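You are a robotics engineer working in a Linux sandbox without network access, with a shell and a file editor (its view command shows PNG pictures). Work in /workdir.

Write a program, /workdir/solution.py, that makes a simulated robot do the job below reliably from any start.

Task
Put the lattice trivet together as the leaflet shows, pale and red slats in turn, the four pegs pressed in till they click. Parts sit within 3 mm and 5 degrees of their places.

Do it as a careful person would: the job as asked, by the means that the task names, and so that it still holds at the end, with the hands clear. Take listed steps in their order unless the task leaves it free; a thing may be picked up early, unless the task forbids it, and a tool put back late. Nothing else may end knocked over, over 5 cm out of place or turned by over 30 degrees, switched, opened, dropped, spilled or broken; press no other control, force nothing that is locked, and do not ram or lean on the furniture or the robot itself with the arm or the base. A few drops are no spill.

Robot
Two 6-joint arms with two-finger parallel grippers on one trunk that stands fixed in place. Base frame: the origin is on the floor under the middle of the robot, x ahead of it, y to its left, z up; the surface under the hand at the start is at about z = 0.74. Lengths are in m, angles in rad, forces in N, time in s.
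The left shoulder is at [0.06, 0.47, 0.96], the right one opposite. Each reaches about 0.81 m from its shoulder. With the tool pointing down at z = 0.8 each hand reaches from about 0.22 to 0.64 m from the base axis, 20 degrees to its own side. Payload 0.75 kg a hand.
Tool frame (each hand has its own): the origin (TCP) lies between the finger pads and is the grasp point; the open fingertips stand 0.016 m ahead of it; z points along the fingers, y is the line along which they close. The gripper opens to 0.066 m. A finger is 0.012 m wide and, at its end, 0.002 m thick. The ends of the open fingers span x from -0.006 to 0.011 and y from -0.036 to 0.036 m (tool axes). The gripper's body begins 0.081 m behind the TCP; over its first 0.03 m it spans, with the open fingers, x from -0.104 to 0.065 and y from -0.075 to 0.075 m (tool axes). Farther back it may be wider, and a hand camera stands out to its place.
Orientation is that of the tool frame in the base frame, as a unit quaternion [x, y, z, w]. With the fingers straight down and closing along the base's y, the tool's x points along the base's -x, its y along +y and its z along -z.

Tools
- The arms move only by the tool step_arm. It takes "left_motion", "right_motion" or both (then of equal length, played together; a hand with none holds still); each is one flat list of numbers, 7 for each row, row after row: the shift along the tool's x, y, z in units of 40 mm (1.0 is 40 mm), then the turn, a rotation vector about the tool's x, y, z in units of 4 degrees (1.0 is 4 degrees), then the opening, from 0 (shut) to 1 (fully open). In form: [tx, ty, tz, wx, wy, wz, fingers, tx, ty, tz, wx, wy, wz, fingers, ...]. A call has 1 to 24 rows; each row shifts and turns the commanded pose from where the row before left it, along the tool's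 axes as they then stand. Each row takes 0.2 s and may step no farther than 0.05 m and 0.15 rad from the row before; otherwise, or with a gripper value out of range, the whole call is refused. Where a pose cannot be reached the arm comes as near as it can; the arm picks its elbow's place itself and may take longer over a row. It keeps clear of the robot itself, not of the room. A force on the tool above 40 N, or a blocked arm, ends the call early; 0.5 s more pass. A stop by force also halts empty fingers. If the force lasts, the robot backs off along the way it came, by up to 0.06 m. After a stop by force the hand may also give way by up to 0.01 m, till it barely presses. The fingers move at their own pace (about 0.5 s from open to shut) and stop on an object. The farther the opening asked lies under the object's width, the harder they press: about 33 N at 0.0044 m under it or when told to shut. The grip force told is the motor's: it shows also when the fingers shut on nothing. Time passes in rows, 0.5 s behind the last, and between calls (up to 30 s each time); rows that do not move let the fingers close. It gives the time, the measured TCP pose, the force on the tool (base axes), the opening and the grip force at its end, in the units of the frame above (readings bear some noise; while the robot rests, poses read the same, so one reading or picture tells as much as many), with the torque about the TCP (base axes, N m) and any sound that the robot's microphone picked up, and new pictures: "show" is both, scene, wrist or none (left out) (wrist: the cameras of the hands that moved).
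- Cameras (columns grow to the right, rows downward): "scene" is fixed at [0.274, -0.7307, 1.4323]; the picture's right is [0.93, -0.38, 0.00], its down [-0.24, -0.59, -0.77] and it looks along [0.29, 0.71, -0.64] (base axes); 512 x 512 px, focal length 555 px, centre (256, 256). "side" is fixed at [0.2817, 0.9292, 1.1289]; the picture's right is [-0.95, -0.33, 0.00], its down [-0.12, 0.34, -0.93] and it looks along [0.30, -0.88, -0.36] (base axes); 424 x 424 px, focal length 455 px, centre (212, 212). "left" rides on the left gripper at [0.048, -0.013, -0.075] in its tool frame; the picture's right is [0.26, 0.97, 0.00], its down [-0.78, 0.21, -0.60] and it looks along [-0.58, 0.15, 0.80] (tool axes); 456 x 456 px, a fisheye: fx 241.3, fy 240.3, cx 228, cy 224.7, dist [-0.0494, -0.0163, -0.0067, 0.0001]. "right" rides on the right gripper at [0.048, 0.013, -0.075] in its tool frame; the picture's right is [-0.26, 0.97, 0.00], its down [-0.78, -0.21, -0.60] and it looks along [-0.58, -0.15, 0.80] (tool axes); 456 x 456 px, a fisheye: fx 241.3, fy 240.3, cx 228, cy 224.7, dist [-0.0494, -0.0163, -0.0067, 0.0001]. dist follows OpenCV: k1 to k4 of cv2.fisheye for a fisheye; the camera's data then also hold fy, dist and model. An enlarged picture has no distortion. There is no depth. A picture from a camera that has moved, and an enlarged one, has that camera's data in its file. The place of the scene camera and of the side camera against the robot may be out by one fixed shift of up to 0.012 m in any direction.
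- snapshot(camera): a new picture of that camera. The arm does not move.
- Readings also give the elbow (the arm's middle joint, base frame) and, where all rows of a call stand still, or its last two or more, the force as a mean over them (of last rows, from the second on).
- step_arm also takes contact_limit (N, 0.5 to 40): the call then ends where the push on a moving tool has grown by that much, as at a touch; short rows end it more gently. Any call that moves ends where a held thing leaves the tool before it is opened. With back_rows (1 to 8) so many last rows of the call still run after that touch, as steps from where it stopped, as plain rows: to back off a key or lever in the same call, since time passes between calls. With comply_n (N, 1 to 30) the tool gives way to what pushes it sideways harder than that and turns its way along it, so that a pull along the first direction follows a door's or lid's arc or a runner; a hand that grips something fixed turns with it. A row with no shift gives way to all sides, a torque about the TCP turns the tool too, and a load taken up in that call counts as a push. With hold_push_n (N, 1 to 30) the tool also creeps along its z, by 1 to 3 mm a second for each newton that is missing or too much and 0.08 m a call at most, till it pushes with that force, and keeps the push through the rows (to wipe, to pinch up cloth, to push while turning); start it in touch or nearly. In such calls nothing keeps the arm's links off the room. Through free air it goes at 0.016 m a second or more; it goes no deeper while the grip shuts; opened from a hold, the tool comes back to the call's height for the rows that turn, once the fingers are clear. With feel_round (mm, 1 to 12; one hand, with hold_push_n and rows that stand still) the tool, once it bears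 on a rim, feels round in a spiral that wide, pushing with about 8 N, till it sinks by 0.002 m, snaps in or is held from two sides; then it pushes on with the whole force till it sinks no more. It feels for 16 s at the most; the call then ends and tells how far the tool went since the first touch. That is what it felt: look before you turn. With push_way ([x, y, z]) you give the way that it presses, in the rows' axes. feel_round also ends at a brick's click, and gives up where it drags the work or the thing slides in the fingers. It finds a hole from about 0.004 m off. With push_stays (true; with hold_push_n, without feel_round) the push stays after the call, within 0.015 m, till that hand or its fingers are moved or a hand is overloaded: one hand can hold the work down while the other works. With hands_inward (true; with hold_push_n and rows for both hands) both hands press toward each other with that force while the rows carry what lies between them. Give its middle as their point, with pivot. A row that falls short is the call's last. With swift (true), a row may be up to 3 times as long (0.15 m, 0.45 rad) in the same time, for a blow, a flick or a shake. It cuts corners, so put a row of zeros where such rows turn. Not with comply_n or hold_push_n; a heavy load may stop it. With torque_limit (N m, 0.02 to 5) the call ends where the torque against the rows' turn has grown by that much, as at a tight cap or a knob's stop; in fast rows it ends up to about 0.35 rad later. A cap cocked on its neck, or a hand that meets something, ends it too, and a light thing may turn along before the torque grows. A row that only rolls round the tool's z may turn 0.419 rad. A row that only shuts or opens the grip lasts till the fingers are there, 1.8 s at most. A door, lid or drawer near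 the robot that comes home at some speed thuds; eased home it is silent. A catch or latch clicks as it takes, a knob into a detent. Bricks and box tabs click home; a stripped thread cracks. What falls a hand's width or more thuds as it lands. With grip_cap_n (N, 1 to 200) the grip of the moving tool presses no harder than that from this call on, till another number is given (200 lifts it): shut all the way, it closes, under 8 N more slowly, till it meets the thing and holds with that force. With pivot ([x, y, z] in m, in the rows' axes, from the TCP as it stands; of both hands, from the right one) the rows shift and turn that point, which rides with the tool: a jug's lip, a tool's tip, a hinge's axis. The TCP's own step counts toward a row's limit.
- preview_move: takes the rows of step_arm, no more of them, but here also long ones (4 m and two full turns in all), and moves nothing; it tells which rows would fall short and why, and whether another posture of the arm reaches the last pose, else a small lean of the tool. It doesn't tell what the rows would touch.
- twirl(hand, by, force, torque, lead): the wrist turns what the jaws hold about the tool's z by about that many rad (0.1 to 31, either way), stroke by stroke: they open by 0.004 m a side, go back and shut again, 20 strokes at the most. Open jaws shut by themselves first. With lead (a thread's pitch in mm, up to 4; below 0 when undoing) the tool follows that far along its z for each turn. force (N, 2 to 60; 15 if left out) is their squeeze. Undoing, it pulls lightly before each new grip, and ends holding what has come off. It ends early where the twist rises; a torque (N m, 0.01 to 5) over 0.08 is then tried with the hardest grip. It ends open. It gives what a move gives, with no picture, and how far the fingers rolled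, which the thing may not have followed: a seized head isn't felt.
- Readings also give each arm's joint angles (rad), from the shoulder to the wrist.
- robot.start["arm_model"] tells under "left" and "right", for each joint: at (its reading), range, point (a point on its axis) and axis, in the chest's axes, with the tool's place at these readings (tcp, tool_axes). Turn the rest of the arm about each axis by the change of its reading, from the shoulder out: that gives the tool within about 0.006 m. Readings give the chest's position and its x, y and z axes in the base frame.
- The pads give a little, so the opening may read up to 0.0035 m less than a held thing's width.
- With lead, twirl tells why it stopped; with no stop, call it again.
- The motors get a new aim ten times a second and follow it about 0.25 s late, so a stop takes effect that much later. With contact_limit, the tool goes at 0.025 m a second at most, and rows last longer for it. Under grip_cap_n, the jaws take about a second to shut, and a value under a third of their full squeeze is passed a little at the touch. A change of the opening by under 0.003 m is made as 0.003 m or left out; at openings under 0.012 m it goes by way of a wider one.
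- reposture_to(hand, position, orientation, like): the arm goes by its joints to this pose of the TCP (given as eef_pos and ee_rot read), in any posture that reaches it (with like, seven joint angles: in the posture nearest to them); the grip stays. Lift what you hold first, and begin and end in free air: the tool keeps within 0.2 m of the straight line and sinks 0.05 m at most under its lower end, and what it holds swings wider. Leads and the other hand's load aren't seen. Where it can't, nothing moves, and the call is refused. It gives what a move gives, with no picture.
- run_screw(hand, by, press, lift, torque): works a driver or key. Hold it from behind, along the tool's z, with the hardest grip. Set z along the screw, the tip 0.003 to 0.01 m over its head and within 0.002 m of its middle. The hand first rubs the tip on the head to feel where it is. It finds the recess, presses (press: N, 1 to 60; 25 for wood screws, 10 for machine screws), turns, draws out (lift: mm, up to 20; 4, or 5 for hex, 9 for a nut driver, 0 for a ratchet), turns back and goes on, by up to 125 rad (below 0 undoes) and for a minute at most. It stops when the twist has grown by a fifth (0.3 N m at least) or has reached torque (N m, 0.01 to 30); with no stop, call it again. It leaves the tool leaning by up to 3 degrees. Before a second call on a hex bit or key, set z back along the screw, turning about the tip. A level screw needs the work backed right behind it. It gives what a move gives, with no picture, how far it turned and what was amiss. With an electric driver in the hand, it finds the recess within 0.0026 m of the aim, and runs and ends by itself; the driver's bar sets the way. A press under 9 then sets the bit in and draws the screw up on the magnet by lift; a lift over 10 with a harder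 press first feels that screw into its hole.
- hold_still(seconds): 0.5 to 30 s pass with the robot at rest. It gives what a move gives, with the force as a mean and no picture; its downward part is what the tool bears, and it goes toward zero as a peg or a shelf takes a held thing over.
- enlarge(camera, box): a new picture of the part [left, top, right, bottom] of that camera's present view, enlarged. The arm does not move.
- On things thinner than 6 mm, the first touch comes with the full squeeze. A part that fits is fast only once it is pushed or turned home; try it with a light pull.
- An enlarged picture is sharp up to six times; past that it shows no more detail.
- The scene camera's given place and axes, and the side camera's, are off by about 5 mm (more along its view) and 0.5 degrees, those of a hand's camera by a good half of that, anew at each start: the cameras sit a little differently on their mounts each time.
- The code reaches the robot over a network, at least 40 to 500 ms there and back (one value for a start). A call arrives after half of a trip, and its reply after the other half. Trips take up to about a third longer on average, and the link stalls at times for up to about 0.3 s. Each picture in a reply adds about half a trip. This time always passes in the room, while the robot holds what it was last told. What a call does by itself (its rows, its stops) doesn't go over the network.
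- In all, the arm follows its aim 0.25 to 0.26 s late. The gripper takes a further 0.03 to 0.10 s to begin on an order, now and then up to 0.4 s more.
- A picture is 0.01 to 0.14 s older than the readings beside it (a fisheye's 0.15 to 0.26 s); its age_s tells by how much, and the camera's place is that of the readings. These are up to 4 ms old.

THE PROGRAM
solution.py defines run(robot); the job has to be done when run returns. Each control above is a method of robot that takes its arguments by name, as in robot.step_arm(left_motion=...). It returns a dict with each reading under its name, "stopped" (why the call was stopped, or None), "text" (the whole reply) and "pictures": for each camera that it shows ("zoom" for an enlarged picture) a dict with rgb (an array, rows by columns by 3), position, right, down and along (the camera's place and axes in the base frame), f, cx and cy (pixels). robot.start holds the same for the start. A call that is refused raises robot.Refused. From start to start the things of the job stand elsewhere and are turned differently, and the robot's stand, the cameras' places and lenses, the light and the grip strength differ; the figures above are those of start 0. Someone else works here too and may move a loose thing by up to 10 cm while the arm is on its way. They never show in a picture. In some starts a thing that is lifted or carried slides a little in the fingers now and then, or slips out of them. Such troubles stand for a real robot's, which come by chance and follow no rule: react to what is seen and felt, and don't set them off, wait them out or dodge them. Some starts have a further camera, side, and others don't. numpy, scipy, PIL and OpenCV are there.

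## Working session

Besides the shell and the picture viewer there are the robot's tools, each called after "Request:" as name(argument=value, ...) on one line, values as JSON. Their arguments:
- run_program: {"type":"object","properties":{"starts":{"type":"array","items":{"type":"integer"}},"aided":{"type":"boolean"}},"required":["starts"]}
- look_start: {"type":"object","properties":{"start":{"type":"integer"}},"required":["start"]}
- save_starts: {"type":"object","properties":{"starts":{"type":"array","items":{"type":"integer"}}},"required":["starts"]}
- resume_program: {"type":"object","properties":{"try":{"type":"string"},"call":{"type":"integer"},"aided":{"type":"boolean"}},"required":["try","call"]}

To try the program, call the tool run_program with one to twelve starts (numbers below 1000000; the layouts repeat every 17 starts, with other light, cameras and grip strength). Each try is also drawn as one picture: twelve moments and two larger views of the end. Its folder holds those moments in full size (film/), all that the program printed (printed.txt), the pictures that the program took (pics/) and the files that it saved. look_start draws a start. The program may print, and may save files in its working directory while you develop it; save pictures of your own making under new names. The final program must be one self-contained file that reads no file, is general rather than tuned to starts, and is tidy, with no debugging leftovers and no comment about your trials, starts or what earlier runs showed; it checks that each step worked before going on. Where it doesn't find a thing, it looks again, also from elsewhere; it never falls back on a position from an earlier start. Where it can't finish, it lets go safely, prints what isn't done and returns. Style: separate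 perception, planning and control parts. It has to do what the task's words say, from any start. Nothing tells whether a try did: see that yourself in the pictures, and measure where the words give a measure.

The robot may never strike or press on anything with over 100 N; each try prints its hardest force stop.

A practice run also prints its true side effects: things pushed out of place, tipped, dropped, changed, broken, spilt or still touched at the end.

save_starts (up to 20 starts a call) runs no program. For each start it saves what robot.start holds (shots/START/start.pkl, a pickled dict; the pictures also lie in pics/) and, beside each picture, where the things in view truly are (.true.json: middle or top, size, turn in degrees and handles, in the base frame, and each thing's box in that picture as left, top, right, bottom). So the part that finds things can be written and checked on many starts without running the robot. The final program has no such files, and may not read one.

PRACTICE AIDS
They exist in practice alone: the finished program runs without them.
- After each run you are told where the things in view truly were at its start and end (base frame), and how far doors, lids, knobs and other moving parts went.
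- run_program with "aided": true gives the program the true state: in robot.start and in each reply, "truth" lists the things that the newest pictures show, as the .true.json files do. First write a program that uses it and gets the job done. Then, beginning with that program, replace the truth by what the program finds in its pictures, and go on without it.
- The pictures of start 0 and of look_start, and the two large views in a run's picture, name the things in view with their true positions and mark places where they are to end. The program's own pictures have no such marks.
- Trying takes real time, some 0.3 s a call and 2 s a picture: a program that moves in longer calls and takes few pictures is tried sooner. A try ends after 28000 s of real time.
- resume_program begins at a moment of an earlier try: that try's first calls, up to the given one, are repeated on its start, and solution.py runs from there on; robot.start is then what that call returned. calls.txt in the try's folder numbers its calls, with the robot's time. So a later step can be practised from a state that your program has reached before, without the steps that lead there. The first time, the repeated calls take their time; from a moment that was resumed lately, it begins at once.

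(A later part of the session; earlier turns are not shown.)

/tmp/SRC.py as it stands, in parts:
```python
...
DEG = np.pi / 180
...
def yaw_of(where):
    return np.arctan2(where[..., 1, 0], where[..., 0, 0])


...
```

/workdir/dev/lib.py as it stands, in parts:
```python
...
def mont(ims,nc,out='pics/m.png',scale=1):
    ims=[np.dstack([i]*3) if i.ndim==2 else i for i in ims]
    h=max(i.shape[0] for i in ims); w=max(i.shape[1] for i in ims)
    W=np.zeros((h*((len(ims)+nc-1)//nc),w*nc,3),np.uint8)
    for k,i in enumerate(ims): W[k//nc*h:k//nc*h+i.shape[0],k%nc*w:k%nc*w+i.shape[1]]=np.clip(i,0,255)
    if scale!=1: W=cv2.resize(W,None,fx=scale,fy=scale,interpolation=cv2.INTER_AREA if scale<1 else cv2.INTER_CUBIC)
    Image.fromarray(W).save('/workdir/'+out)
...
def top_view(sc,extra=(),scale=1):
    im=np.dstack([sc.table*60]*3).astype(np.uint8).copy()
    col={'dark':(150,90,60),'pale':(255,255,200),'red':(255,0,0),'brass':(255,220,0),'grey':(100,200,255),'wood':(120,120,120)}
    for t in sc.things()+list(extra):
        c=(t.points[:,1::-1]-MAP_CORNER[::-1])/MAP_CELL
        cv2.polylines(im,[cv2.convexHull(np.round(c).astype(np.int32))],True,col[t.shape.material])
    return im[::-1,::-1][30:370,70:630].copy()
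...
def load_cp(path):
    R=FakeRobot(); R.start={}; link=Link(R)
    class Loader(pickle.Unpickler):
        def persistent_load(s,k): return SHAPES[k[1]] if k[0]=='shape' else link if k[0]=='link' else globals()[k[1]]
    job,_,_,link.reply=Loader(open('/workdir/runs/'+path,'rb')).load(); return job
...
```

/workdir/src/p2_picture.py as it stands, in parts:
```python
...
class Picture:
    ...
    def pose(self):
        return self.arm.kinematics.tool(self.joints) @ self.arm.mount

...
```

```bash
cd /workdir; cat src/p6_skills.py; cat dev/harness.py build.py dev/ed.py
```

```text
# =============================================================================
# Control: moving about and looking
# =============================================================================

class Observer:
    """Moves both arms about freely, and keeps the scene up to date with their cameras."""

    def __init__(self, robot):
        self.link, self.scene = Link(robot), Scene()
        self.arms = [Arm(self.link, side) for side in ("left", "right")]
        self.random = np.random.default_rng(0)
        self.sightings, self.stay = [], 0

    def other(self, arm):
        return self.arms[arm is self.arms[0]]

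    def nearest_first(self, spot):
        return sorted(self.arms, key=lambda arm: (bool(arm.load), norm(arm.kinematics.shoulder - spot)))

    def travel(self, arm, joints):
        other = self.other(arm)
        things = self.scene.things() + [Thing(hand_for(other.gap), other.tool)] + ([other.held] if other.load else [])
        if not arm.follow(plan_route(arm, joints, things), pace=0.03 if arm.load else 0.045):
            raise Trouble(f"the {arm.side} arm was stopped on its way: {self.link.reply['stopped']}")

    def rest(self, arm):
        if np.abs(arm.joints - rest_posture(arm)).max() > 0.1:
            self.travel(arm, rest_posture(arm))

    def hover(self, arm, tool):
        """Takes the tool to a pose in free air, with the other arm out of the way."""
        self.rest(self.other(arm))
        self.travel(arm, arm.kinematics.joints(tool))
        arm.reposture(arm.command - arm.trim)

    def view(self, arm, points, distance, side=Z):
        """A picture of the points in a list, which is empty where the arm can't take one."""
        joints = plan_view(arm, points, self.scene.things(), distance, side)
        if joints is None:
            return []
        self.hover(arm, arm.kinematics.tool(joints))
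        return [arm.picture(calibrated=arm.table_colour is not None)]

    def two_views(self, points, distance):
        """Pictures of the points from either side of the nearest free arm."""
        arm = self.nearest_first(points.mean(0))[0]
        home = np.angle(as_complex(arm.kinematics.shoulder - points.mean(0)))
        bearings = home + np.array([-1, 1]) * self.random.uniform(0.7, 1.3)
        return [picture for bearing in bearings for picture in self.view(arm, points, distance, view_side(bearing, 0.55))]

    def locate_frame(self):
        """Looks for the frame where it was, and then all over the table."""
        scene = self.scene
        spots = [[x, y, TABLE] for y in (0, 0.2, -0.2, 0.4, -0.4) for x in (0.5, 0.36)]
        for spot in np.array(([scene.frame.position] * 2 if scene.frame else []) + spots):
            side = view_side(self.random.uniform(0, 2 * np.pi), 0.2)
            for picture in self.view(self.nearest_first(spot)[0], square(spot, 0.17), 0.3, side):
                frame = find_frame(picture, yaw_of(scene.frame.pose) if scene.frame else 0, scene.fitted)
                note('locate', frame and (frame.position * 1000, yaw_of(frame.pose) / DEG, frame.match), picture=picture, things=[frame] if frame else [])
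                if frame:
                    scene.frame = Thing(FRAME, frame.pose)
                    return
        raise Trouble("the frame is not in sight")

    def calibrate(self, views):
        """Looks at the empty frame from many sides, till both arms' kinematics agree about it."""
        scene = self.scene
        for _ in range(4):
            pictures = {arm: [] for arm in self.arms}
            for arm, distance in itertools.product(self.arms, np.resize([0.25, 0.17, 0.2, 0.28], views)):
                side = view_side(2.4 * len(self.sightings) + self.random.uniform(-0.3, 0.3), 0.5)
                for picture in self.view(arm, apply(scene.frame.pose, FRAME.edges[::12, :3]), distance, side):
                    pictures[arm].append(picture)
                    frame = find_frame(picture, yaw_of(scene.frame.pose), ())
                    if frame:
                        scene.frame.pose = frame.pose
                        self.sightings.append(Sighting(picture, frame, self.stay))
            for arm in self.arms:
                if arm.table_colour is None and len(pictures[arm]) > 2:
                    arm.mount = locate_camera(arm, pictures[arm])
            if self.sightings:
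                scene.frame.pose, trust = calibrate(self.arms, self.sightings)
                self.stay = self.sightings[-1].stay
                note('calibrated', (trust * 10).astype(int), [s.stay for s in self.sightings], scene.frame.position * 1000, yaw_of(scene.frame.pose) / DEG)
                if min(trust @ [seen.arm is arm for seen in self.sightings] for arm in self.arms) > 3.3:
                    for arm in self.arms:
                        if arm.table_colour is None:
                            arm.table_colour = table_colour(pictures[arm], scene.frame)
                    return
            self.locate_frame()
        raise Trouble("the hand cameras do not agree about the frame")

    def overview(self, spread):
        """Pictures of the whole table; spread varies where they are taken from."""
        pictures = []
        for arm in self.arms:
            for x, y in ((0.30, 0.14), (0.46, 0.14), (0.66, 0.16), (0.70, 0.40), (0.56, 0.32), (0.42, 0.42)):
                spot = np.array([x, -arm.kinematics.sign * y, TABLE]) + spread * self.random.uniform(-0.04, 0.04, 3) * [1, 1, 0]
                side = view_side(self.random.uniform(0, 2 * np.pi), 0.3 * spread)
                pictures += self.view(arm, square(spot, 0.12), 0.28 - 0.04 * spread, side)
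        return pictures

    def survey(self, shapes=KINDS):
        """Looks over the table for the parts of these shapes that are missing, and at first for the fixtures."""
        scene, first = self.scene, self.scene.table is None
        pictures = self.overview(0 if first else 1)
        note('survey', pictures=pictures)
        if first:
            scene.table, scene.fixtures = find_fixtures(pictures)
        scene.loose += find_parts(pictures, scene, shapes)
        note('found', [(f.shape.name[:3], *(f.position * 1000).astype(int).tolist(), int(np.arccos(f.pose[2, 2]) / DEG), round(float(merit(f)), 2)) for f in scene.loose])

    def search(self, spot, radius, shape):
        """Looks at a place from two sides, and finds the loose parts of a shape there anew."""
        scene, spot = self.scene, np.r_[spot[:2], TABLE + 0.02]
        reach = radius + shape.size[0] / 2
        pictures = self.two_views(square(spot, 0.7 * reach), min(0.11 + 0.8 * reach, 0.28))
        scene.loose = [part for part in scene.loose if part.shape is not shape or norm(part.position - spot) > 0.6 * radius]
        found = find_parts(pictures, scene, [shape], norm(map_points(spot[2]) - spot) < reach + 0.015)
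        for picture in pictures:
            note('search', spot * 1000, radius, [(f.shape.name, (f.position * 1000).round(), int(np.arccos(f.pose[2, 2]) / DEG), round(float(f.score), 2), round(float(f.match), 2)) for f in found], picture=picture, things=found)
        for part in found:
            part.inspected = radius < 0.07
        scene.loose += found

    def check_load(self, arm):
        """Measures how the part sits in the fingers; gives the picture."""
        picture = arm.picture()
        seen = fit_held(picture, arm.held)
        note('load', seen.match, seen.seen, twist_of(inverse(arm.tool) @ seen.pose @ inverse(arm.load.pose)) * 1000, arm.gap, picture=picture, things=[seen])
        if seen.shape is PEG:
            close_up = arm.close_up(seen.points)
            seen = fit_held_closely(close_up, [arm.held, seen])
            note('closely', seen.match, seen.seen, twist_of(inverse(arm.tool) @ seen.pose @ inverse(arm.load.pose)) * 1000, picture=close_up, things=[seen])
        if seen.match > 0.4:
            arm.load.pose = inverse(arm.tool) @ seen.pose
        return picture

    def check_frame(self, picture):
        """Measures the frame's place anew; tells whether it was near where it had been."""
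        scene, arm = self.scene, picture.arm
        seen = track_trivet(picture, scene.frame.pose, scene.fitted, [arm.held] if arm.load else [])
        note('frame', seen.match, seen.seen, twist_of(inverse(scene.frame.pose) @ seen.pose) * 1000, picture=picture, things=[seen])
        if seen.match > 0.42:
            scene.frame.pose = seen.pose
            return True
        before = scene.frame.pose
        self.locate_frame()
        if norm(twist_of(inverse(before) @ scene.frame.pose) * [0, 0, 0.15, 1, 1, 0]) > 0.02:
            raise Trouble("the frame has been moved")
        return False

    def check_seat(self, step, pictures):
        """Whether the part of a step lies in its place; if not, it no longer counts as fitted."""
        scene, (shape, place) = self.scene, STEPS[step]
        pictures = pictures + self.two_views(apply(scene.frame.pose @ place, shape.points), 0.1 + 0.45 * shape.size[0])[:2]
        del scene.fitted[step]
        seen = fit_seated(pictures, shape, scene.frame.pose @ place, scene.things())
        offsets = seen.points - apply(scene.frame.pose @ place, shape.points)
        for picture in pictures:
            note('seat', step, seen.match, seen.seen, twist_of(inverse(scene.frame.pose @ place) @ seen.pose) * 1000, picture=picture, things=[seen])
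        if seen.match > 0.35 and norm(offsets).max() < 0.0045:
            scene.fitted[step] = Thing(shape, inverse(scene.frame.pose) @ seen.pose)
        return step in scene.fitted


# =============================================================================
# Control: the hands' skills
# =============================================================================

HOVER = 0.045
TOUCH = 14


class Worker(Observer):
    """What the hands can do with the parts; each skill checks its outcome and updates the scene."""

    def close_on(self, arm, tool, span, things):
        """Goes in along the fingers, as far open as there is room for, and grips."""
        plays = [play for play in (0.009, 0.007, 0.005, 0.004)
                 if hand_clearance(tool[None], span + 2 * play, things, floor=-np.inf)[0] > 0.002]
        arm.opening = min((span + 2 * max(plays, default=PICK_PLAY)) / FULL_OPENING, 1)
        arm.line(tool @ shift(-0.030 * Z))
        arm.ease(tool @ shift(-0.018 * Z))
        arm.line(tool, SLOW, contact_limit=TOUCH)
        note('close_on', twist_of(inverse(tool) @ arm.tool) * 1000, self.link.reply['stopped'])
        if norm(arm.tool[:3, 3] - tool[:3, 3]) < 0.005:
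            arm.grip(0)
            note('gap', arm.gap)
            if EMPTY_GAP < arm.gap < span + 0.005:
                return
        self.let_go(arm, span)
        raise Trouble("the fingers missed their hold")

    def let_go(self, arm, width):
        """Opens a little, draws back along the fingers, and opens fully."""
        arm.load = None
        arm.grip(width + 2 * RELEASE_PLAY + 0.002)
        arm.line(arm.tool @ shift(-0.025 * Z))
        arm.opening = 1.0
        arm.line(shift(0.015 * Z) @ arm.tool @ shift(-0.025 * Z), still=2)

    def pick(self, pick):
        arm, part = pick.arm, pick.part
        self.hover(arm, shift(0.015 * Z) @ pick.tool @ shift(-HOVER * Z))
        things = self.scene.things(without=part)
        picture = arm.picture()
        seen = fit_resting(picture, part, things)
        note('pick', part.shape.name, seen.score, seen.match, seen.seen, twist_of(inverse(part.pose) @ seen.pose) * 1000, picture=picture, things=[seen])
        if merit(seen) < 0.25:
            raise Trouble(f"the {part.shape.name} is not where it was")
        part.pose = seen.pose
        self.close_on(arm, pick.tool, pick.span, things)
        self.scene.loose.remove(part)
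        arm.load = pick.load
        arm.line(shift(0.05 * Z) @ arm.tool)
        self.check_load(arm)

    def set_down(self, arm):
        """Lays the load on a free spot; gives that spot."""
        tool = plan_set_down(arm, self.scene)
        self.hover(arm, shift(0.04 * Z) @ tool)
        arm.line(shift(0.012 * Z) @ tool)
        arm.line(tool, SLOW, contact_limit=8)
        self.scene.loose.append(arm.held)
        self.let_go(arm, arm.gap)
        return self.scene.loose[-1].position

    def hand_over(self, giver, steps):
        """Passes the load to the other hand, and gives that hand's arm."""
        taker, shape = self.other(giver), giver.load.shape
        onward = fitting_costs(self.arms, self.scene, steps)
        cost, give, take, width = plan_handover(giver, taker, giver.load, giver.gap, self.scene, onward)
        note('handover', cost, width)
        if give is None:
            raise Trouble(f"no way to hand the {shape.name} over")
        self.hover(giver, give)
        self.check_load(giver)
        self.travel(taker, taker.kinematics.joints(giver.held.pose @ take @ shift(-0.06 * Z)))
        taker.reposture(taker.command - taker.trim)
        picture, hand = taker.picture(), Thing(hand_for(giver.gap), giver.tool)
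        seen = fit_edges([picture], giver.held, 12, (0.02,) * 3 + (0.003,) * 3, [hand])
        note('offer', seen.score, seen.match, seen.seen, twist_of(inverse(giver.held.pose) @ seen.pose) * 1000, picture=picture, things=[seen])
        self.close_on(taker, (seen if seen.match > 0.4 else giver.held).pose @ take, width, [hand])
        taker.load = Thing(shape, inverse(take))
        self.let_go(giver, giver.gap)
        self.rest(giver)
        self.check_load(taker)
        return taker

    def enter(self, arm, stages):
        """Works the load down through these stages; tells whether the hand got to the last."""
        arm.ease(shift(0.007 * Z) @ stages[0][0])
        arm.ease(stages[0][0])
        note('entry', twist_of(inverse(stages[0][0]) @ arm.tool) * 1000, arm.force)
        for stage in stages:
            options = {"contact_limit": 8} if stage is stages[-1] else {}
            arm.follow(arm.kinematics.joints(stage), SLOW, **options)
            note('stage', (arm.tool - stage[-1])[:3, 3] * 1000, arm.force)
            if arm.tool[2, 3] - stage[-1, 2, 3] > (0.003 if arm.load.shape is PEG else 0.0045):
                return False
        return True

    def hole_offset(self, arm, step):
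        """How far the end bar's hole lies from where the peg of a step belongs."""
        scene, hole = self.scene, self.scene.frame.pose @ STEPS[step][1] @ shift(-PEG.HEAD / 2 * Z)
        bar = min((part for part in scene.parts() if part.shape is END_BAR), key=lambda bar: norm(bar.position - hole[:3, 3]))
        picture = arm.close_up(square(hole[:3, 3], 0.022))
        seen = fit_edges([picture], bar, 8, (1e-4, 1e-4, 0.01, 0.003, 0.003, 1e-4), [arm.held], by_material=False)
        offset = min(apply(seen.pose, np.outer([-HOLE_Y, HOLE_Y], X)) - hole[:3, 3], key=norm) * [1, 1, 0]
        note('hole', seen.match, offset * 1000, picture=picture, things=[seen])
        return offset * (seen.match > 0.4 and norm(offset) < 0.006)

    def fit(self, arm, steps):
        """Sets the load into the place of one of these steps, and gives that step."""
        scene, shape = self.scene, arm.load.shape
        for attempt in range(5):
            cost, step, place = plan_fitting(arm, scene, steps)
            note('fit', shape.name, step, cost, arm.side, np.arccos(-(place @ inverse(arm.load.pose))[2, 2].clip(-1, 1)) / DEG)
            if not np.isfinite(cost):
                break
            place, upright = inverse(scene.frame.pose) @ place, inverse(scene.frame.pose) @ release_place(scene, step)
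            aside = -0.04 * np.sign(place[0, 3]) * X * (shape is END_BAR)
            self.hover(arm, scene.frame.pose @ shift(HOVER * Z + aside) @ place @ inverse(arm.load.pose))
            if not self.check_frame(self.check_load(arm)):
                continue
            stages = plan_entry(arm, scene.frame.pose @ place, scene.frame.pose @ upright, 1 + 0.4 * attempt)
            if shape is PEG:
                stages[0] = shift(self.hole_offset(arm, step)) @ stages[0]
            if shape is END_BAR:
                arm.line(shift(0.02 * Z) @ stages[0][0])
            down = self.enter(arm, stages)
            if down and shape is not PEG:
                self.check_load(arm)
                misfit = (arm.held.points - apply(scene.frame.pose @ place, shape.points))[:, 2]
                note('down', down, misfit.min() * 1000, misfit.max() * 1000)
                down = misfit.max() < 0.007
            if down:
                self.release(arm)
                scene.fitted[step] = Thing(*STEPS[step])
                return step
            arm.line(shift(0.03 * Z) @ arm.tool)
        raise Trouble(f"the {shape.name} does not go into its place")

    def release(self, arm):
        """Lets go of a fitted part; a runner, which went in tilted, is helped to drop."""
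        width = arm.gap
        if arm.load.shape is RUNNER:
            arm.load = None
            arm.grip(0.016)
            arm.follow(arm.kinematics.joints(arm.tool @ shift(np.outer([4, -4, 0], Y) * MM)), SLOW)
        self.let_go(arm, width)

    def press(self, step):
        """Pushes a peg down with the shut fingertips; tells whether it clicked."""
        arm, press = plan_press(self.arms, self.scene, step)
        self.hover(arm, self.scene.frame.pose @ shift(0.055 * Z) @ press)
        if not self.check_frame(arm.picture()):
            return False
        tool, arm.opening = self.scene.frame.pose @ press, 0.0
        note('press', arm.side, np.arccos(-tool[2, 2].clip(-1, 1)) / DEG)
        arm.line(shift(0.028 * Z) @ tool, still=3)
        arm.ease(shift(0.017 * Z) @ tool)
        arm.line(tool, SLOW, contact_limit=6)
        note('touch', (arm.tool - tool)[:3, 3] * 1000, arm.force)
        for force in range(6, 36, 3):
            done = arm.bear_down(tool, force)
            note('push', force, twist_of(inverse(tool) @ arm.tool)[:3] * 1000, (arm.tool - tool)[:3, 3] * 1000, arm.force)
            if not done or arm.force[2] > 29:
                break
        home = arm.tool[2, 3] - tool[2, 3] < 0.003
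        arm.trim = np.zeros(6)
        arm.line(shift(0.03 * Z) @ tool)
        arm.opening = 1.0
        arm.line(shift(0.055 * Z) @ tool, still=2)
        return home

    def drag(self, arm, tools):
        """Grips the frame's wall at the first of these poses and pulls it through the others."""
        scene, before = self.scene, self.scene.frame.pose
        self.hover(arm, shift(0.015 * Z) @ tools[0] @ shift(-HOVER * Z))
        if not self.check_frame(arm.picture()):
            return
        tools = scene.frame.pose @ inverse(before) @ tools
        self.close_on(arm, tools[0], 0.010, scene.things(without=scene.frame))
        grasp = inverse(scene.frame.pose) @ arm.tool
        arm.follow(arm.kinematics.joints(tools[1:]), pace=0.012)
        note('drag', twist_of(inverse(tools[-1]) @ arm.tool) * 1000, arm.force, self.link.reply['stopped'])
        scene.frame.pose = arm.tool @ inverse(grasp)
        self.stay += 1
        self.let_go(arm, 0.016)
        self.locate_frame()


import pickle,sys,time,os,traceback,io
np.set_printoptions(precision=1,suppress=True,linewidth=250)
TEXTS=open('texts.txt','a'); NOTES=open('notes.txt','a'); COUNT=[0]; SHOTS=[0]; CLOCK=[0]
def draw(p,things,scale=1,around=()):
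    im=cv2.resize(p.rgb,None,fx=scale,fy=scale,interpolation=cv2.INTER_CUBIC).copy()
    for t in things:
        e=EdgeSamples(p,t.shape,t.pose,around)
        for (u,v),pol in zip(e.pixels*scale,e.polarity): im[max(0,int(v-.5)):int(v+1.5),max(0,int(u-.5)):int(u+1.5)]=(0,160,255) if pol else (0,255,0)
    return im
def pack(p): return dict(side=p.arm.side,joints=p.joints,data=dict(p.data,rgb=cv2.imencode('.png',p.rgb)[1]),kin=p.arm.kinematics.__dict__,mount=p.arm.mount,gap=p.arm.gap,colour=p.arm.table_colour)
def note(*a,picture=None,things=(),pictures=()):
    tag=''
    for p in ([picture] if picture is not None else pictures):
        SHOTS[0]+=1; tag=f'[n{SHOTS[0]:03d}]'
        pickle.dump(dict(pack(p),things=[(t.shape.name,t.pose) for t in things],fitted=sorted(JOB[0].scene.fitted)),open(f'n{SHOTS[0]:03d}.pkl','wb'))
    print(f'#{COUNT[0]}',tag,*[f'{x:.3f}' if isinstance(x,float) else x for x in a],file=NOTES,flush=True)
_call=Link.call
def _counted(self,control,**kw):
    try: r=_call(self,control,**kw)
    finally: COUNT[0]+=1
    CLOCK[0]=r['clock']
    extra=[l for l in r['text'].split('\n') if not l.startswith(('left','right','chest','clock','taken'))]
    if extra: note('   reply',[l.replace('; the commanded pose now lies on the row\'s line, as far along as the tool got','').replace('the force on the tool changed by as much as was asked','touch') for l in extra])
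    if not COUNT[0]%50: print(list(r),r['text'],file=TEXTS,flush=True)
    return r
Link.call=_counted
SHAPES={s.name:s for s in (FRAME,RUNNER,PALE_SLAT,RED_SLAT,END_BAR,PEG,BOARD,HOLDER,LEAFLET)}
JOB=[None]
class Saver(pickle.Pickler):
    def persistent_id(s,o):
        if isinstance(o,Shape) and SHAPES.get(o.name) is o: return ('shape',o.name)
        if isinstance(o,Link): return ('link',)
        if isinstance(o,type) and globals().get(o.__name__) is o and o.__module__ in(__name__,'<run_path>'): return ('class',o.__name__)
    def reducer_override(s,o):
        if type(o).__name__ in('Job','Worker','Scene','Arm','Thing','Kinematics','Lens','Sighting','Shape'): return object.__new__,(type(o),),o.__dict__
        return NotImplemented
def checkpoint(job,name):
    with open(f'cp_{COUNT[0]}.pkl','wb') as f: Saver(f).dump((job,COUNT[0],SHOTS[0],{k:v for k,v in job.worker.link.reply.items() if k!='pictures'}))
    note('== checkpoint',name,f'clock {CLOCK[0]:.0f} cpu {time.process_time():.0f}')
def restore(robot,path):
    link=Link(robot)
    class Loader(pickle.Unpickler):
        def persistent_load(s,k): return SHAPES[k[1]] if k[0]=='shape' else link if k[0]=='link' else globals()[k[1]]
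    job,COUNT[0],SHOTS[0],reply=Loader(open(path,'rb')).load(); link.reply={**reply,**link.reply}; JOB[0]=job; return job
_init=Job.__init__
def _remember(self,robot): _init(self,robot); JOB[0]=self
Job.__init__=_remember
def resume_from(path):
    def init(self,robot): self.__dict__.update(restore(robot,'/workdir/runs/'+path).__dict__); JOB[0]=self
    Job.__init__=init; Job.get_ready=lambda self:None
import sys,glob
parts=sorted(glob.glob('/workdir/src/p*.py'))
def source(): return ''.join(open(f).read() for f in parts)
if __name__=='__main__':
    s=source()
    for f in sys.argv[1:]: s+='\n\n'+open(f).read()
    open('/workdir/solution.py','w').write(s.rstrip('\n')+'\n')
def sub(p,*pairs):
    p='/workdir/'+p; s=open(p).read()
    for a,b in pairs:
        if isinstance(a,tuple):
            i=s.index(a[0]); j=s.index(a[1],i) if a[1] else len(s); s=s[:i]+b+s[j:]
        else:
            assert a in s,a; s=s.replace(a,b)
    open(p,'w').write(s)
```

```bash
cd /workdir; cat dev/lib.py dev/nn.py; ls runs/034_start12 | grep -v '^n[0-9]' | tr '\n' ' '; grep -v 'reply' runs/034_start12/notes.txt | sed -n '90,220p' | cut -c1-220
```

```text
import sys,pickle,glob,time; sys.path.insert(0,'/workdir')
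import build
def note(*a,**k):
    if VERBOSE[0]: print(*a)
VERBOSE=[True]
open('/tmp/SRC.py','w').write(build.source()); exec(compile(build.source(),'/tmp/SRC.py','exec'))
from PIL import Image
np.set_printoptions(precision=2,suppress=True,linewidth=200)
def mont(ims,nc,out='pics/m.png',scale=1):
    ims=[np.dstack([i]*3) if i.ndim==2 else i for i in ims]
    h=max(i.shape[0] for i in ims); w=max(i.shape[1] for i in ims)
    W=np.zeros((h*((len(ims)+nc-1)//nc),w*nc,3),np.uint8)
    for k,i in enumerate(ims): W[k//nc*h:k//nc*h+i.shape[0],k%nc*w:k%nc*w+i.shape[1]]=np.clip(i,0,255)
    if scale!=1: W=cv2.resize(W,None,fx=scale,fy=scale,interpolation=cv2.INTER_AREA if scale<1 else cv2.INTER_CUBIC)
    Image.fromarray(W).save('/workdir/'+out)
S10=[0,2,3,4,6,7,9,13,15,16]
def d10(s): return pickle.load(open(f'/workdir/runs/010_start{s}/log.pkl','rb'))
class FakeRobot: pass
def fake_arms(s):
    R=FakeRobot(); R.start=pickle.load(open(f'/workdir/shots/{s}/start.pkl','rb'))
    return {k:Arm(Link(R),k) for k in('left','right')}
def pic_of(arms,d,cal=True):
    a=arms[d['side']]; a.link.reply=d['r']; return Picture(a,d['pic'],cal)
def draw(p,things,scale=1,around=(),im=None):
    im=cv2.resize(p.rgb if im is None else im,None,fx=scale,fy=scale,interpolation=cv2.INTER_CUBIC).copy()
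    for t in things:
        e=EdgeSamples(p,t.shape,t.pose,around)
        for (u,v),pol in zip(e.pixels*scale,e.polarity): im[max(0,int(v-.5)):int(v+1.5),max(0,int(u-.5)):int(u+1.5)]=(0,0,255) if pol else (0,200,0)
    return im
def align(where,ref):
    return where@spin(Z,np.pi) if where[:3,0]@ref[:3,0]<0 else where
def cal10(s,D=None,verbose=False,only=None):
    D=D or d10(s); arms=fake_arms(s); F=pickle.load(open('/workdir/dev/frames10.pkl','rb'))[s]; S=[]; ref=None
    for k,a in arms.items(): a.mount=locate_camera(a,[pic_of(arms,d,False) for d in D['log'] if d['side']==k][:9])
    for k,side,q,T,info,sc,seen in F:
        if only and not only(k,side): continue
        p=pic_of(arms,D['log'][k],False); w=p.pose@T
        if norm(w[:2,3]-[.5,0])>.2: continue
        if ref is None: ref=w
        if w[:3,0]@ref[:3,0]<0:
            w=w@spin(Z,np.pi); A=np.diag([-1,-1,1,-1,-1,1.]); info=A@info@A
        f=Thing(FRAME,w); f.information=info
        S.append(Sighting(p,f,int(s==3 and np.linalg.norm(w[:2,3]-[.517,-.034])<.045)))
    t=time.time(); places,mis=calibrate(list(arms.values()),S)
    if verbose:
        tf=[t for t in D['truth'] if 'frame' in t['name']][0]
        print(s,round(time.time()-t,2),'frame err',(places[0][:2,3]-tf['centre'][:2])*1000,round(wrap(yaw_of(places[0])-tf['yaw']*DEG,np.pi)/DEG,1),'mis',np.round(mis).astype(int))
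        for a in arms.values(): print('   ',np.r_[a.kinematics.offsets,twist_of(inverse(a.nominal.base)@a.kinematics.base),twist_of(inverse(a.nominal.hand)@a.kinematics.hand)].__mul__(1000).round(1))
        E=np.array([twist_of(inverse(places[x.stay])@x.pose) for x,m in zip(S,mis) if m<6]); print('    rms',E.std(0)*1000)
    return D,arms,places,S
SH={'long dark runner':RUNNER,'pale slat':PALE_SLAT,'red slat':RED_SLAT,'end bar':END_BAR,'brass peg':PEG}
def true_things(truth,only_flat=True):
    out=[]
    for t in truth:
        if t['name'] in SH and (not only_flat or (t['tilt']==0 and t['name']!='brass peg')):
            x=Thing(SH[t['name']],flat_pose(*t['centre'],t['yaw']*DEG+(np.pi/2 if t['name']=='end bar' else 0))); x.tilt=t['tilt']; out.append(x)
    return out
def load_cal(s):
    arms=fake_arms(s); c,places=pickle.load(open('/workdir/dev/cal10.pkl','rb'))[s]
    for k,a in arms.items(): a.kinematics.__dict__; a.kinematics=Kinematics(k); a.kinematics.__dict__.update(c[k][0]); a.mount=c[k][1]
    return d10(s),arms,places
exec(open('/workdir/dev/truth.py').read())
import json
def shot_truth(s):
    th={}
    for f in glob.glob(f'/workdir/shots/{s}/pics/*.true.json'):
        for t in json.load(open(f))['things']: th[(t['name'],tuple(t['centre']))]=t
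    return list(th.values())
def top_view(sc,extra=(),scale=1):
    im=np.dstack([sc.table*60]*3).astype(np.uint8).copy()
    col={'dark':(150,90,60),'pale':(255,255,200),'red':(255,0,0),'brass':(255,220,0),'grey':(100,200,255),'wood':(120,120,120)}
    for t in sc.things()+list(extra):
        c=(t.points[:,1::-1]-MAP_CORNER[::-1])/MAP_CELL
        cv2.polylines(im,[cv2.convexHull(np.round(c).astype(np.int32))],True,col[t.shape.material])
    return im[::-1,::-1][30:370,70:630].copy()
SHAPES={s.name:s for s in (FRAME,RUNNER,PALE_SLAT,RED_SLAT,END_BAR,PEG,BOARD,HOLDER,LEAFLET)}
class FakeArm:
    def __init__(s,d):
        s.side,s.joints,s.mount,s.gap=d['side'],d['joints'],d['mount'],d['gap']; s.kinematics=Kinematics(s.side); s.kinematics.__dict__.update(d['kin']); s.tool=s.kinematics.tool(s.joints); s.lens=Lens(d['data'])
def unpack(d):
    if d['data']['rgb'].ndim<3: d['data']['rgb']=cv2.imdecode(d['data']['rgb'],1)
    a=FakeArm(d); a.table_colour=d.get('colour'); return Picture(a,d['data'])
def checkpoint(*a): pass
def load_cp(path):
    R=FakeRobot(); R.start={}; link=Link(R)
    class Loader(pickle.Unpickler):
        def persistent_load(s,k): return SHAPES[k[1]] if k[0]=='shape' else link if k[0]=='link' else globals()[k[1]]
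    job,_,_,link.reply=Loader(open('/workdir/runs/'+path,'rb')).load(); return job
def noted(run,n):
    d=pickle.load(open(glob.glob(f'/workdir/runs/{run}/n{n:03d}.pkl')[0],'rb'))
    return unpack(d),[Thing(SHAPES.get(k) or assembly(tuple(d.get('fitted',()))),w) for k,w in d['things']]
def moves(run):
    out=[]
    with open(glob.glob(f'/workdir/runs/{run}/moves.pkl')[0],'rb') as f:
        try:
            while True: out.append(pickle.load(f))
        except EOFError: return out
from lib import *
run=sys.argv[1]; ims=[]; ns=[int(n) for n in sys.argv[2:] if n.isdigit()]
for n in ns:
    p,T=noted(run,n); im=draw(p,[] if 'raw' in sys.argv else T,2); im=im[100:800,100:800].copy() if 'crop' in sys.argv else im; cv2.putText(im,str(n),(10,50),0,1.6,(255,255,255),3); ims.append(im)
mont(ims,4 if len(ims) in(4,7,8) or len(ims)>9 else min(3,len(ims)),scale=.5 if len(ims)>2 else .8)
calls.txt cp_118.pkl cp_150.pkl cp_182.pkl cp_275.pkl cp_323.pkl cp_355.pkl cp_384.pkl cp_412.pkl cp_449.pkl cp_478.pkl cp_506.pkl film film.png notes.txt pics printed.txt solution.py texts.txt #259  stage [ 0.3 -0.3 -0.3] [-5.5 -9.6  2.5]
#260  stage [ 0.5 -1.8  4.8] [5.1 6.7 0.2]
#261  TROUBLE the runner does not go into its place
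#275 [n046] search [ 341.1 -479.8  760. ] 0.050 [('runner', array([ 343., -481.,  750.]), 179, 0.92, 0.76)]
#275 [n047] search [ 341.1 -479.8  760. ] 0.050 [('runner', array([ 343., -481.,  750.]), 179, 0.92, 0.76)]
#275  drags 0.238 0 False
#275  == checkpoint [2] clock 649 cpu 58
#275  PICK runner right [ 342.8 -480.7  750.1] 0.055 0.012 0.012 5.992
#278 [n048] pick runner 0.753 0.815 0.787 [ 15.4 -11.1   0.5   2.9  -0.1  -0.1]
#281  close_on [-3.4  0.3  4.6  1.4  0.7  0.3] None
#282  gap 0.011
#284 [n049] load 0.647 0.449 [20.8  6.2  2.2 -0.4  0.6 -4.2] 0.011
#284  handover 2.958 0.012
#287 [n050] load 0.680 0.513 [26.2  2.1  5.4 -7.2 -1.1  3.8] 0.011
#290 [n051] offer 0.679 0.628 0.716 [ 15.  -11.9  -4.9  -1.5  -0.5   0.7]
#293  close_on [ 7.  -2.4 -0.2 -0.6  0.5  0.2] None
#294  gap 0.011
#299 [n052] load 0.673 0.394 [  9.2 -16.4  -1.8  -0.5   0.1   2.6] 0.011
#299  fit runner 2 0.011 left 17.267
#303 [n053] load 0.571 0.369 [-26.4  41.8   2.4  -0.1  -0.6   0.4] 0.011
#303 [n054] frame 0.708 0.317 [ 3.4  9.1 -1.4  1.8 -1.2  0. ]
#305  entry [ 5.  -1.9 -3.3  0.8 -0.5  1.4] [ 0.5 -3.   2.7]
#308  stage [ 0.1 -0.5  4.1] [-1.  -3.3  2.5]
#309  stage [-0.2  1.1 -0.1] [-5.2  7.9  1.8]
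#310  stage [-0.2  1.4  1.2] [-3.9  4.5  2.2]
#311 [n055] load 0.731 0.363 [-1.1 23.6  1.5 -0.5  0.2  1.5] 0.011
#311  down True -2.441 1.246
#323 [n056] seat 2 0.640 0.621 [ 2.8 -1.9  2.6 -1.4  0.5 -0.8]
#323 [n057] seat 2 0.640 0.621 [ 2.8 -1.9  2.6 -1.4  0.5 -0.8]
#323  == checkpoint [3, 4, 5] clock 773 cpu 61
#323  PICK pale slat right [ 409.2 -365.   764.2] 0.122 0.012 0.012 1.254
#327 [n058] pick pale slat 0.937 0.792 0.654 [23.7  0.2  8.4 -0.9  0.5 -1.9]
#330  close_on [-3.6 -1.2  0.5 -1.5  1.6 -0.7] None
#331  gap 0.011
#333 [n059] load 0.829 0.403 [ -3.8 -21.8  -3.6   2.3  -0.2   0.9] 0.011
#333  fit pale slat 3 0.001 right 1.814
#337 [n060] load 0.689 0.382 [15.7 78.1  4.6 -1.1  0.3  0.9] 0.011
#337 [n061] frame 0.651 0.429 [-6.4 -4.2 -0.2 -0.5  0.5 -0.1]
#339  entry [-3.9 -3.2  2.   0.7 -0.8  1.3] [ -5.4 -11.1   1.5]
#341  stage [-0.  -1.  -0.2] [ -5.5 -11.1   2. ]
#342  stage [-0.   0.4  1.6] [ -4.8 -12.    1.6]
#343  stage [-0.2  0.7  3.3] [-3.2 -7.1  4.7]
#344 [n062] load 0.898 0.382 [-0.  -3.7 -0.3 -0.  -0.1  0.1] 0.011
#344  down True 3.086 3.252
#355 [n063] seat 3 0.638 0.752 [-4.7  7.2  6.8  0.4  0.5 -0.9]
#355 [n064] seat 3 0.638 0.752 [-4.7  7.2  6.8  0.4  0.5 -0.9]
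#355  == checkpoint [4, 5] clock 854 cpu 63
#355  PICK pale slat right [ 454.1 -363.5  763.8] 0.124 0.012 0.012 1.457
#359 [n065] pick pale slat 0.950 0.887 0.691 [ 9.7 -0.1  6.2 -0.2 -0.6 -1. ]
#362  close_on [-1.8  2.7  0.4  0.6 -0.   0.7] None
#363  gap 0.011
#365 [n066] load 0.826 0.472 [-25.1 -25.8   2.    0.7  -0.5  -1.6] 0.011
#365  fit pale slat 5 0.002 right 1.918
#368 [n067] load 0.784 0.482 [ -4.6 -12.1  -3.4   0.1  -0.1   0.6] 0.011
#368 [n068] frame 0.608 0.403 [-1.9  0.   2.9 -0.9  0.7 -0.4]
#370  entry [-0.5 -0.3 -3.7 -0.9  0.2  0.6] [-4.  -4.3  1.8]
#372  stage [ 0.8 -1.  -2.5] [-1.3 -2.9  0.9]
#373  stage [ 0.4 -0.5  0.2] [-3.1 -3.8  3.4]
#374  stage [ 0.2 -0.4  1.2] [-3.1 -3.7  4.6]
#375 [n069] load 0.680 0.512 [ 37.6 -88.7 -23.8   3.9   0.2   0.9] 0.011
#375  down True -8.406 4.880
#384 [n070] seat 5 0.680 0.785 [-0.7 -3.2 -7.5  0.7 -0.7  0.1]
#384 [n071] seat 5 0.680 0.785 [-0.7 -3.2 -7.5  0.7 -0.7  0.1]
#384  == checkpoint [4] clock 916 cpu 64
#384  PICK pale slat right [ 499.7 -361.5  763.5] 0.129 0.012 0.012 2.439
#387 [n072] pick pale slat 0.932 0.826 0.692 [ 4.9  0.1  5.2 -0.1 -0.9 -1.2]
#390  close_on [ 1.5 -0.2  0.4  0.5 -0.4  0.6] None
#391  gap 0.011
#393 [n073] load 0.816 0.479 [-25.3 -27.9   4.5   1.4  -0.6  -1.8] 0.011
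#393  fit pale slat 4 0.003 right 2.224
#397 [n074] load 0.549 0.461 [37.2 29.   3.9 -0.5  0.8 -0.8] 0.011
#397 [n075] frame 0.688 0.539 [-4.4 -4.  -0.2  1.1 -0.1 -0.2]
#399  entry [-1.1  4.2 -3.5  0.1  0.5 -1. ] [0.4 1.7 2. ]
#400  stage [ 0.  -1.  -1.4] [-3.3 -7.2  2.1]
#401  stage [-0.1  0.2  0.5] [-2.4 -4.7  2.6]
#402  stage [0.2 0.4 0.7] [-1.9 -5.6  4.1]
#403 [n076] load 0.890 0.473 [-12.1 -26.7  -7.6   0.4  -0.3   1. ] 0.011
#403  down True -3.047 0.966
#412 [n077] seat 4 0.604 0.761 [ -5.6 -10.    1.    0.3   0.2   0.7]
#412 [n078] seat 4 0.604 0.761 [ -5.6 -10.    1.    0.3   0.2   0.7]
#412  == checkpoint [6, 7] clock 978 cpu 66
#412  PICK red slat right [ 592.1 -356.4  762.3] 0.120 0.012 0.012 0.370
#416 [n079] pick red slat 0.915 0.849 0.655 [13.2  4.7  4.1  0.4 -0.2 -0.7]
#419  close_on [ 8.2 -0.9  2.3 -0.2 -2.6  1.6] None
#420  gap 0.011
#422 [n080] load 0.706 0.357 [-12.6  -1.7 -12.8  -0.3  -0.4  -2.3] 0.011
#422  fit red slat 7 0.001 right 0.928
#425 [n081] load 0.814 0.358 [ 3.1  1.9  2.8 -0.   0.1 -0.2] 0.011
#425 [n082] frame 0.684 0.461 [ 0.5  2.5  1.5 -0.8 -0.1  0. ]
#427  entry [ 2.6  5.1 -1.9  0.3 -0.6  0.5] [0.2 0.7 2.1]
#429  stage [ 0.6  1.3 -0.4] [-4.4 -6.9  2.6]
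#430  stage [0.4 2.2 6.6] [ -7.2 -11.7  14. ]
#431  fit red slat 7 0.001 right 0.581
#434 [n083] load 0.712 0.402 [ 3.4  3.6  8.9 -0.   0.  -0.2] 0.011
#434 [n084] frame 0.682 0.472 [-0.9 -2.9 -0.6 -0.6  0.2  0.2]
#436  entry [-0.3 -2.4 -5.9  0.9 -0.2 -1.1] [0.7 2.4 1.6]
#437  stage [1.2 0.4 0.4] [-2.7 -4.9  0.8]
#438  stage [0.5 0.1 1.4] [-1.9 -5.   2.6]
#439  stage [0.4 0.3 2. ] [-1.5 -4.   3.7]
#440 [n085] load 0.606 0.426 [  8.7 -30.7  -6.6   0.5  -0.6   2.5] 0.011
#440  down True -2.289 2.533
#449 [n086] seat 7 0.617 0.781 [-26.4  -7.2  -3.9   0.8  -0.4  -1. ]
#449 [n087] seat 7 0.617 0.781 [-26.4  -7.2  -3.9   0.8  -0.4  -1. ]
#449  == checkpoint [6] clock 1063 cpu 68
#449  PICK red slat right [ 546.6 -360.7  762.3] 0.133 0.012 0.012 3.367
#452 [n088] pick red slat 0.918 0.842 0.658 [21.   4.7  7.   2.2 -0.  -0.8]
#455  close_on [ 0.8  1.1  2.7  0.3  0.4 -0.5] None
#456  gap 0.011
#458 [n089] load 0.680 0.407 [19.1 -0.8  5.3 -0.5  0.1 -1.1] 0.011
#458  fit red slat 6 0.002 right 1.273
#462 [n090] load 0.797 0.389 [17.3 63.6  5.2 -1.2  0.5 -1.2] 0.011
#462 [n091] frame 0.726 0.471 [ 0.7 -3.1  2.2  0.4 -0.1 -0. ]
#464  entry [-0.2 -3.3  1.4  0.2  0.9 -1.5] [-4.3 -8.3  1.4]
#466  stage [ 1.1 -0.3  2. ] [-4.4 -7.7  4.1]
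#467  stage [0.1 0.3 1.9] [-0.9 -6.   3.5]
#468  stage [-0.1 -0.   2.5] [0.7 1.2 7.4]
#469 [n092] load 0.886 0.384 [ 21.9 -47.5 -13.5   1.   -0.8   4.6] 0.011
#469  down True -4.796 2.461
#478 [n093] seat 6 0.708 0.770 [10.5  1.8  2.9 -0.1  0.4 -0.2]
#478 [n094] seat 6 0.708 0.770 [10.5  1.8  2.9 -0.1  0.4 -0.2]
#478  == checkpoint [8, 9] clock 1130 cpu 70
#478  PICK end bar right [ 637.7 -268.   755.9] 3.407 0.028 0.035 42.163
#482 [n095] pick end bar 0.771 0.730 0.953 [ 0.3 -3.1  5.1  1.  -0.1 -0.2]
#485  close_on [-4.   0.9  0.4  0.3  1.3 -0.5] None
#486  gap 0.027
#488 [n096] load 0.740 0.518 [-14.9 -29.2  10.1   0.9  -0.3   0.4] 0.027
#488  fit end bar 9 0.316 right 43.919
#491 [n097] load 0.711 0.518 [-5.1 17.6  2.7 -0.4 -0.1  0.2] 0.027
#491 [n098] frame 0.723 0.133 [ 0.1  2.2 -4.9  0.2  0.4  0.1]
#494  entry [-4.9 -6.4 -3.1 -0.8  2.  -0.9] [-3.8 -3.3  1.6]
#495  stage [ 0.8 -0.3  0.6] [1.2 1.7 1.8]
```

```bash
cd /workdir; grep -v 'reply' runs/034_start12/notes.txt | sed -n '221,260p' | cut -c1-220; cat runs/034_start12/printed.txt | head; cat > dev/e1.py <<'EOF'
from lib import *
job=load_cp('034_start12/cp_506.pkl'); sc=job.scene
for p in sc.loose: print(p.shape.name,p.position*1000,yaw_of(p.pose)/DEG,np.arccos(p.pose[2,2])/DEG)
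for p in sc.fixtures: print(p.shape.name,p.position*1000,yaw_of(p.pose)/DEG)
print(sc.frame.position,yaw_of(sc.frame.pose)/DEG)
mont([top_view(sc)],1,scale=2)
EOF
cd dev; python3 e1.py
```

```text
#496  stage [ 0.8 -0.8  1. ] [1.4 1.6 2.4]
#497 [n099] load 0.650 0.529 [ 0.8  5.2 -2.4 -0.4 -0.2  0.5] 0.027
#497  down True 0.156 0.508
#506 [n100] seat 9 0.741 0.684 [ 8.3 -5.2 11.2  0.9 -0.3 -1. ]
#506 [n101] seat 9 0.741 0.684 [ 8.3 -5.2 11.2  0.9 -0.3 -1. ]
#506  == checkpoint [8] clock 1186 cpu 71
#506  TROUBLE no end bar can be gripped
#506  drags 0.013 0 False
#506  == checkpoint [8] clock 1186 cpu 72
#506  TROUBLE no end bar can be gripped
#506  drags 0.013 0 False
#506  == checkpoint [8] clock 1186 cpu 73
#506  TROUBLE no end bar can be gripped
#506  drags 0.013 0 False
#506  == checkpoint [8] clock 1186 cpu 73
#506  TROUBLE no end bar can be gripped
#506  drags 0.013 0 False
#506  == checkpoint [8] clock 1186 cpu 74
#506  TROUBLE no end bar can be gripped
#506  drags 0.013 0 False
#506  == checkpoint [8] clock 1186 cpu 74
#506  TROUBLE no end bar can be gripped
#506  drags 0.013 0 False
#506  == checkpoint [8] clock 1186 cpu 75
#506  TROUBLE no end bar can be gripped
#506  drags 0.013 0 False
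#506  == checkpoint [8] clock 1186 cpu 76
#506  TROUBLE no end bar can be gripped
#506  drags 0.013 0 False
#506  == checkpoint [8] clock 1186 cpu 76
#506  TROUBLE no end bar can be gripped
#506  drags 0.013 0 False
#506  == checkpoint [8] clock 1186 cpu 77
#506  TROUBLE no end bar can be gripped
#506  drags 0.013 0 False
#506  == checkpoint [8] clock 1186 cpu 77
#506  TROUBLE no end bar can be gripped
Trying again: the runner does not go into its place.
Trying again: no end bar can be gripped.
Trying again: no end bar can be gripped.
Trying again: no end bar can be gripped.
Trying again: no end bar can be gripped.
Trying again: no end bar can be gripped.
Trying again: no end bar can be gripped.
Trying again: no end bar can be gripped.
Trying again: no end bar can be gripped.
Trying again: no end bar can be gripped.
end bar [554.04 286.84 753.98] -0.5140892295143248 1.2200088868095469
peg [716.92 305.88 759.06] 12.42534966261807 78.44504336536544
peg [377.21 354.06 748.05] 38.983763439332186 77.92181182354909
peg [542.87 398.79 747.53] 144.5349105956132 74.77497822512858
peg [661.8  395.44 745.36] 88.7633972396297 79.49849615147662
board [ 540. -358.  740.] 2.0
board [553.38 244.71 740.  ] -0.4557195715777788
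peg holder [554.16 342.7  750.  ] -0.4557195715777788
leaflet [720.01  -2.7  740.  ] 2.0000000000000027
cloth [  0.   0. 740.] 0.0
cloth [  0.   0. 740.] 0.0
[ 0.3  -0.06  0.77] -79.63679594765208Traceback (most recent call last):
  File "/workdir/dev/e1.py", line 6, in <module>
    mont([top_view(sc)],1,scale=2)
          ~~~~~~~~^^^^
  File "/workdir/dev/lib.py", line 74, in top_view
    cv2.polylines(im,[cv2.convexHull(np.round(c).astype(np.int32))],True,col[t.shape.material])
                                                                         ~~~^^^^^^^^^^^^^^^^^^
KeyError: 'cloth'
```

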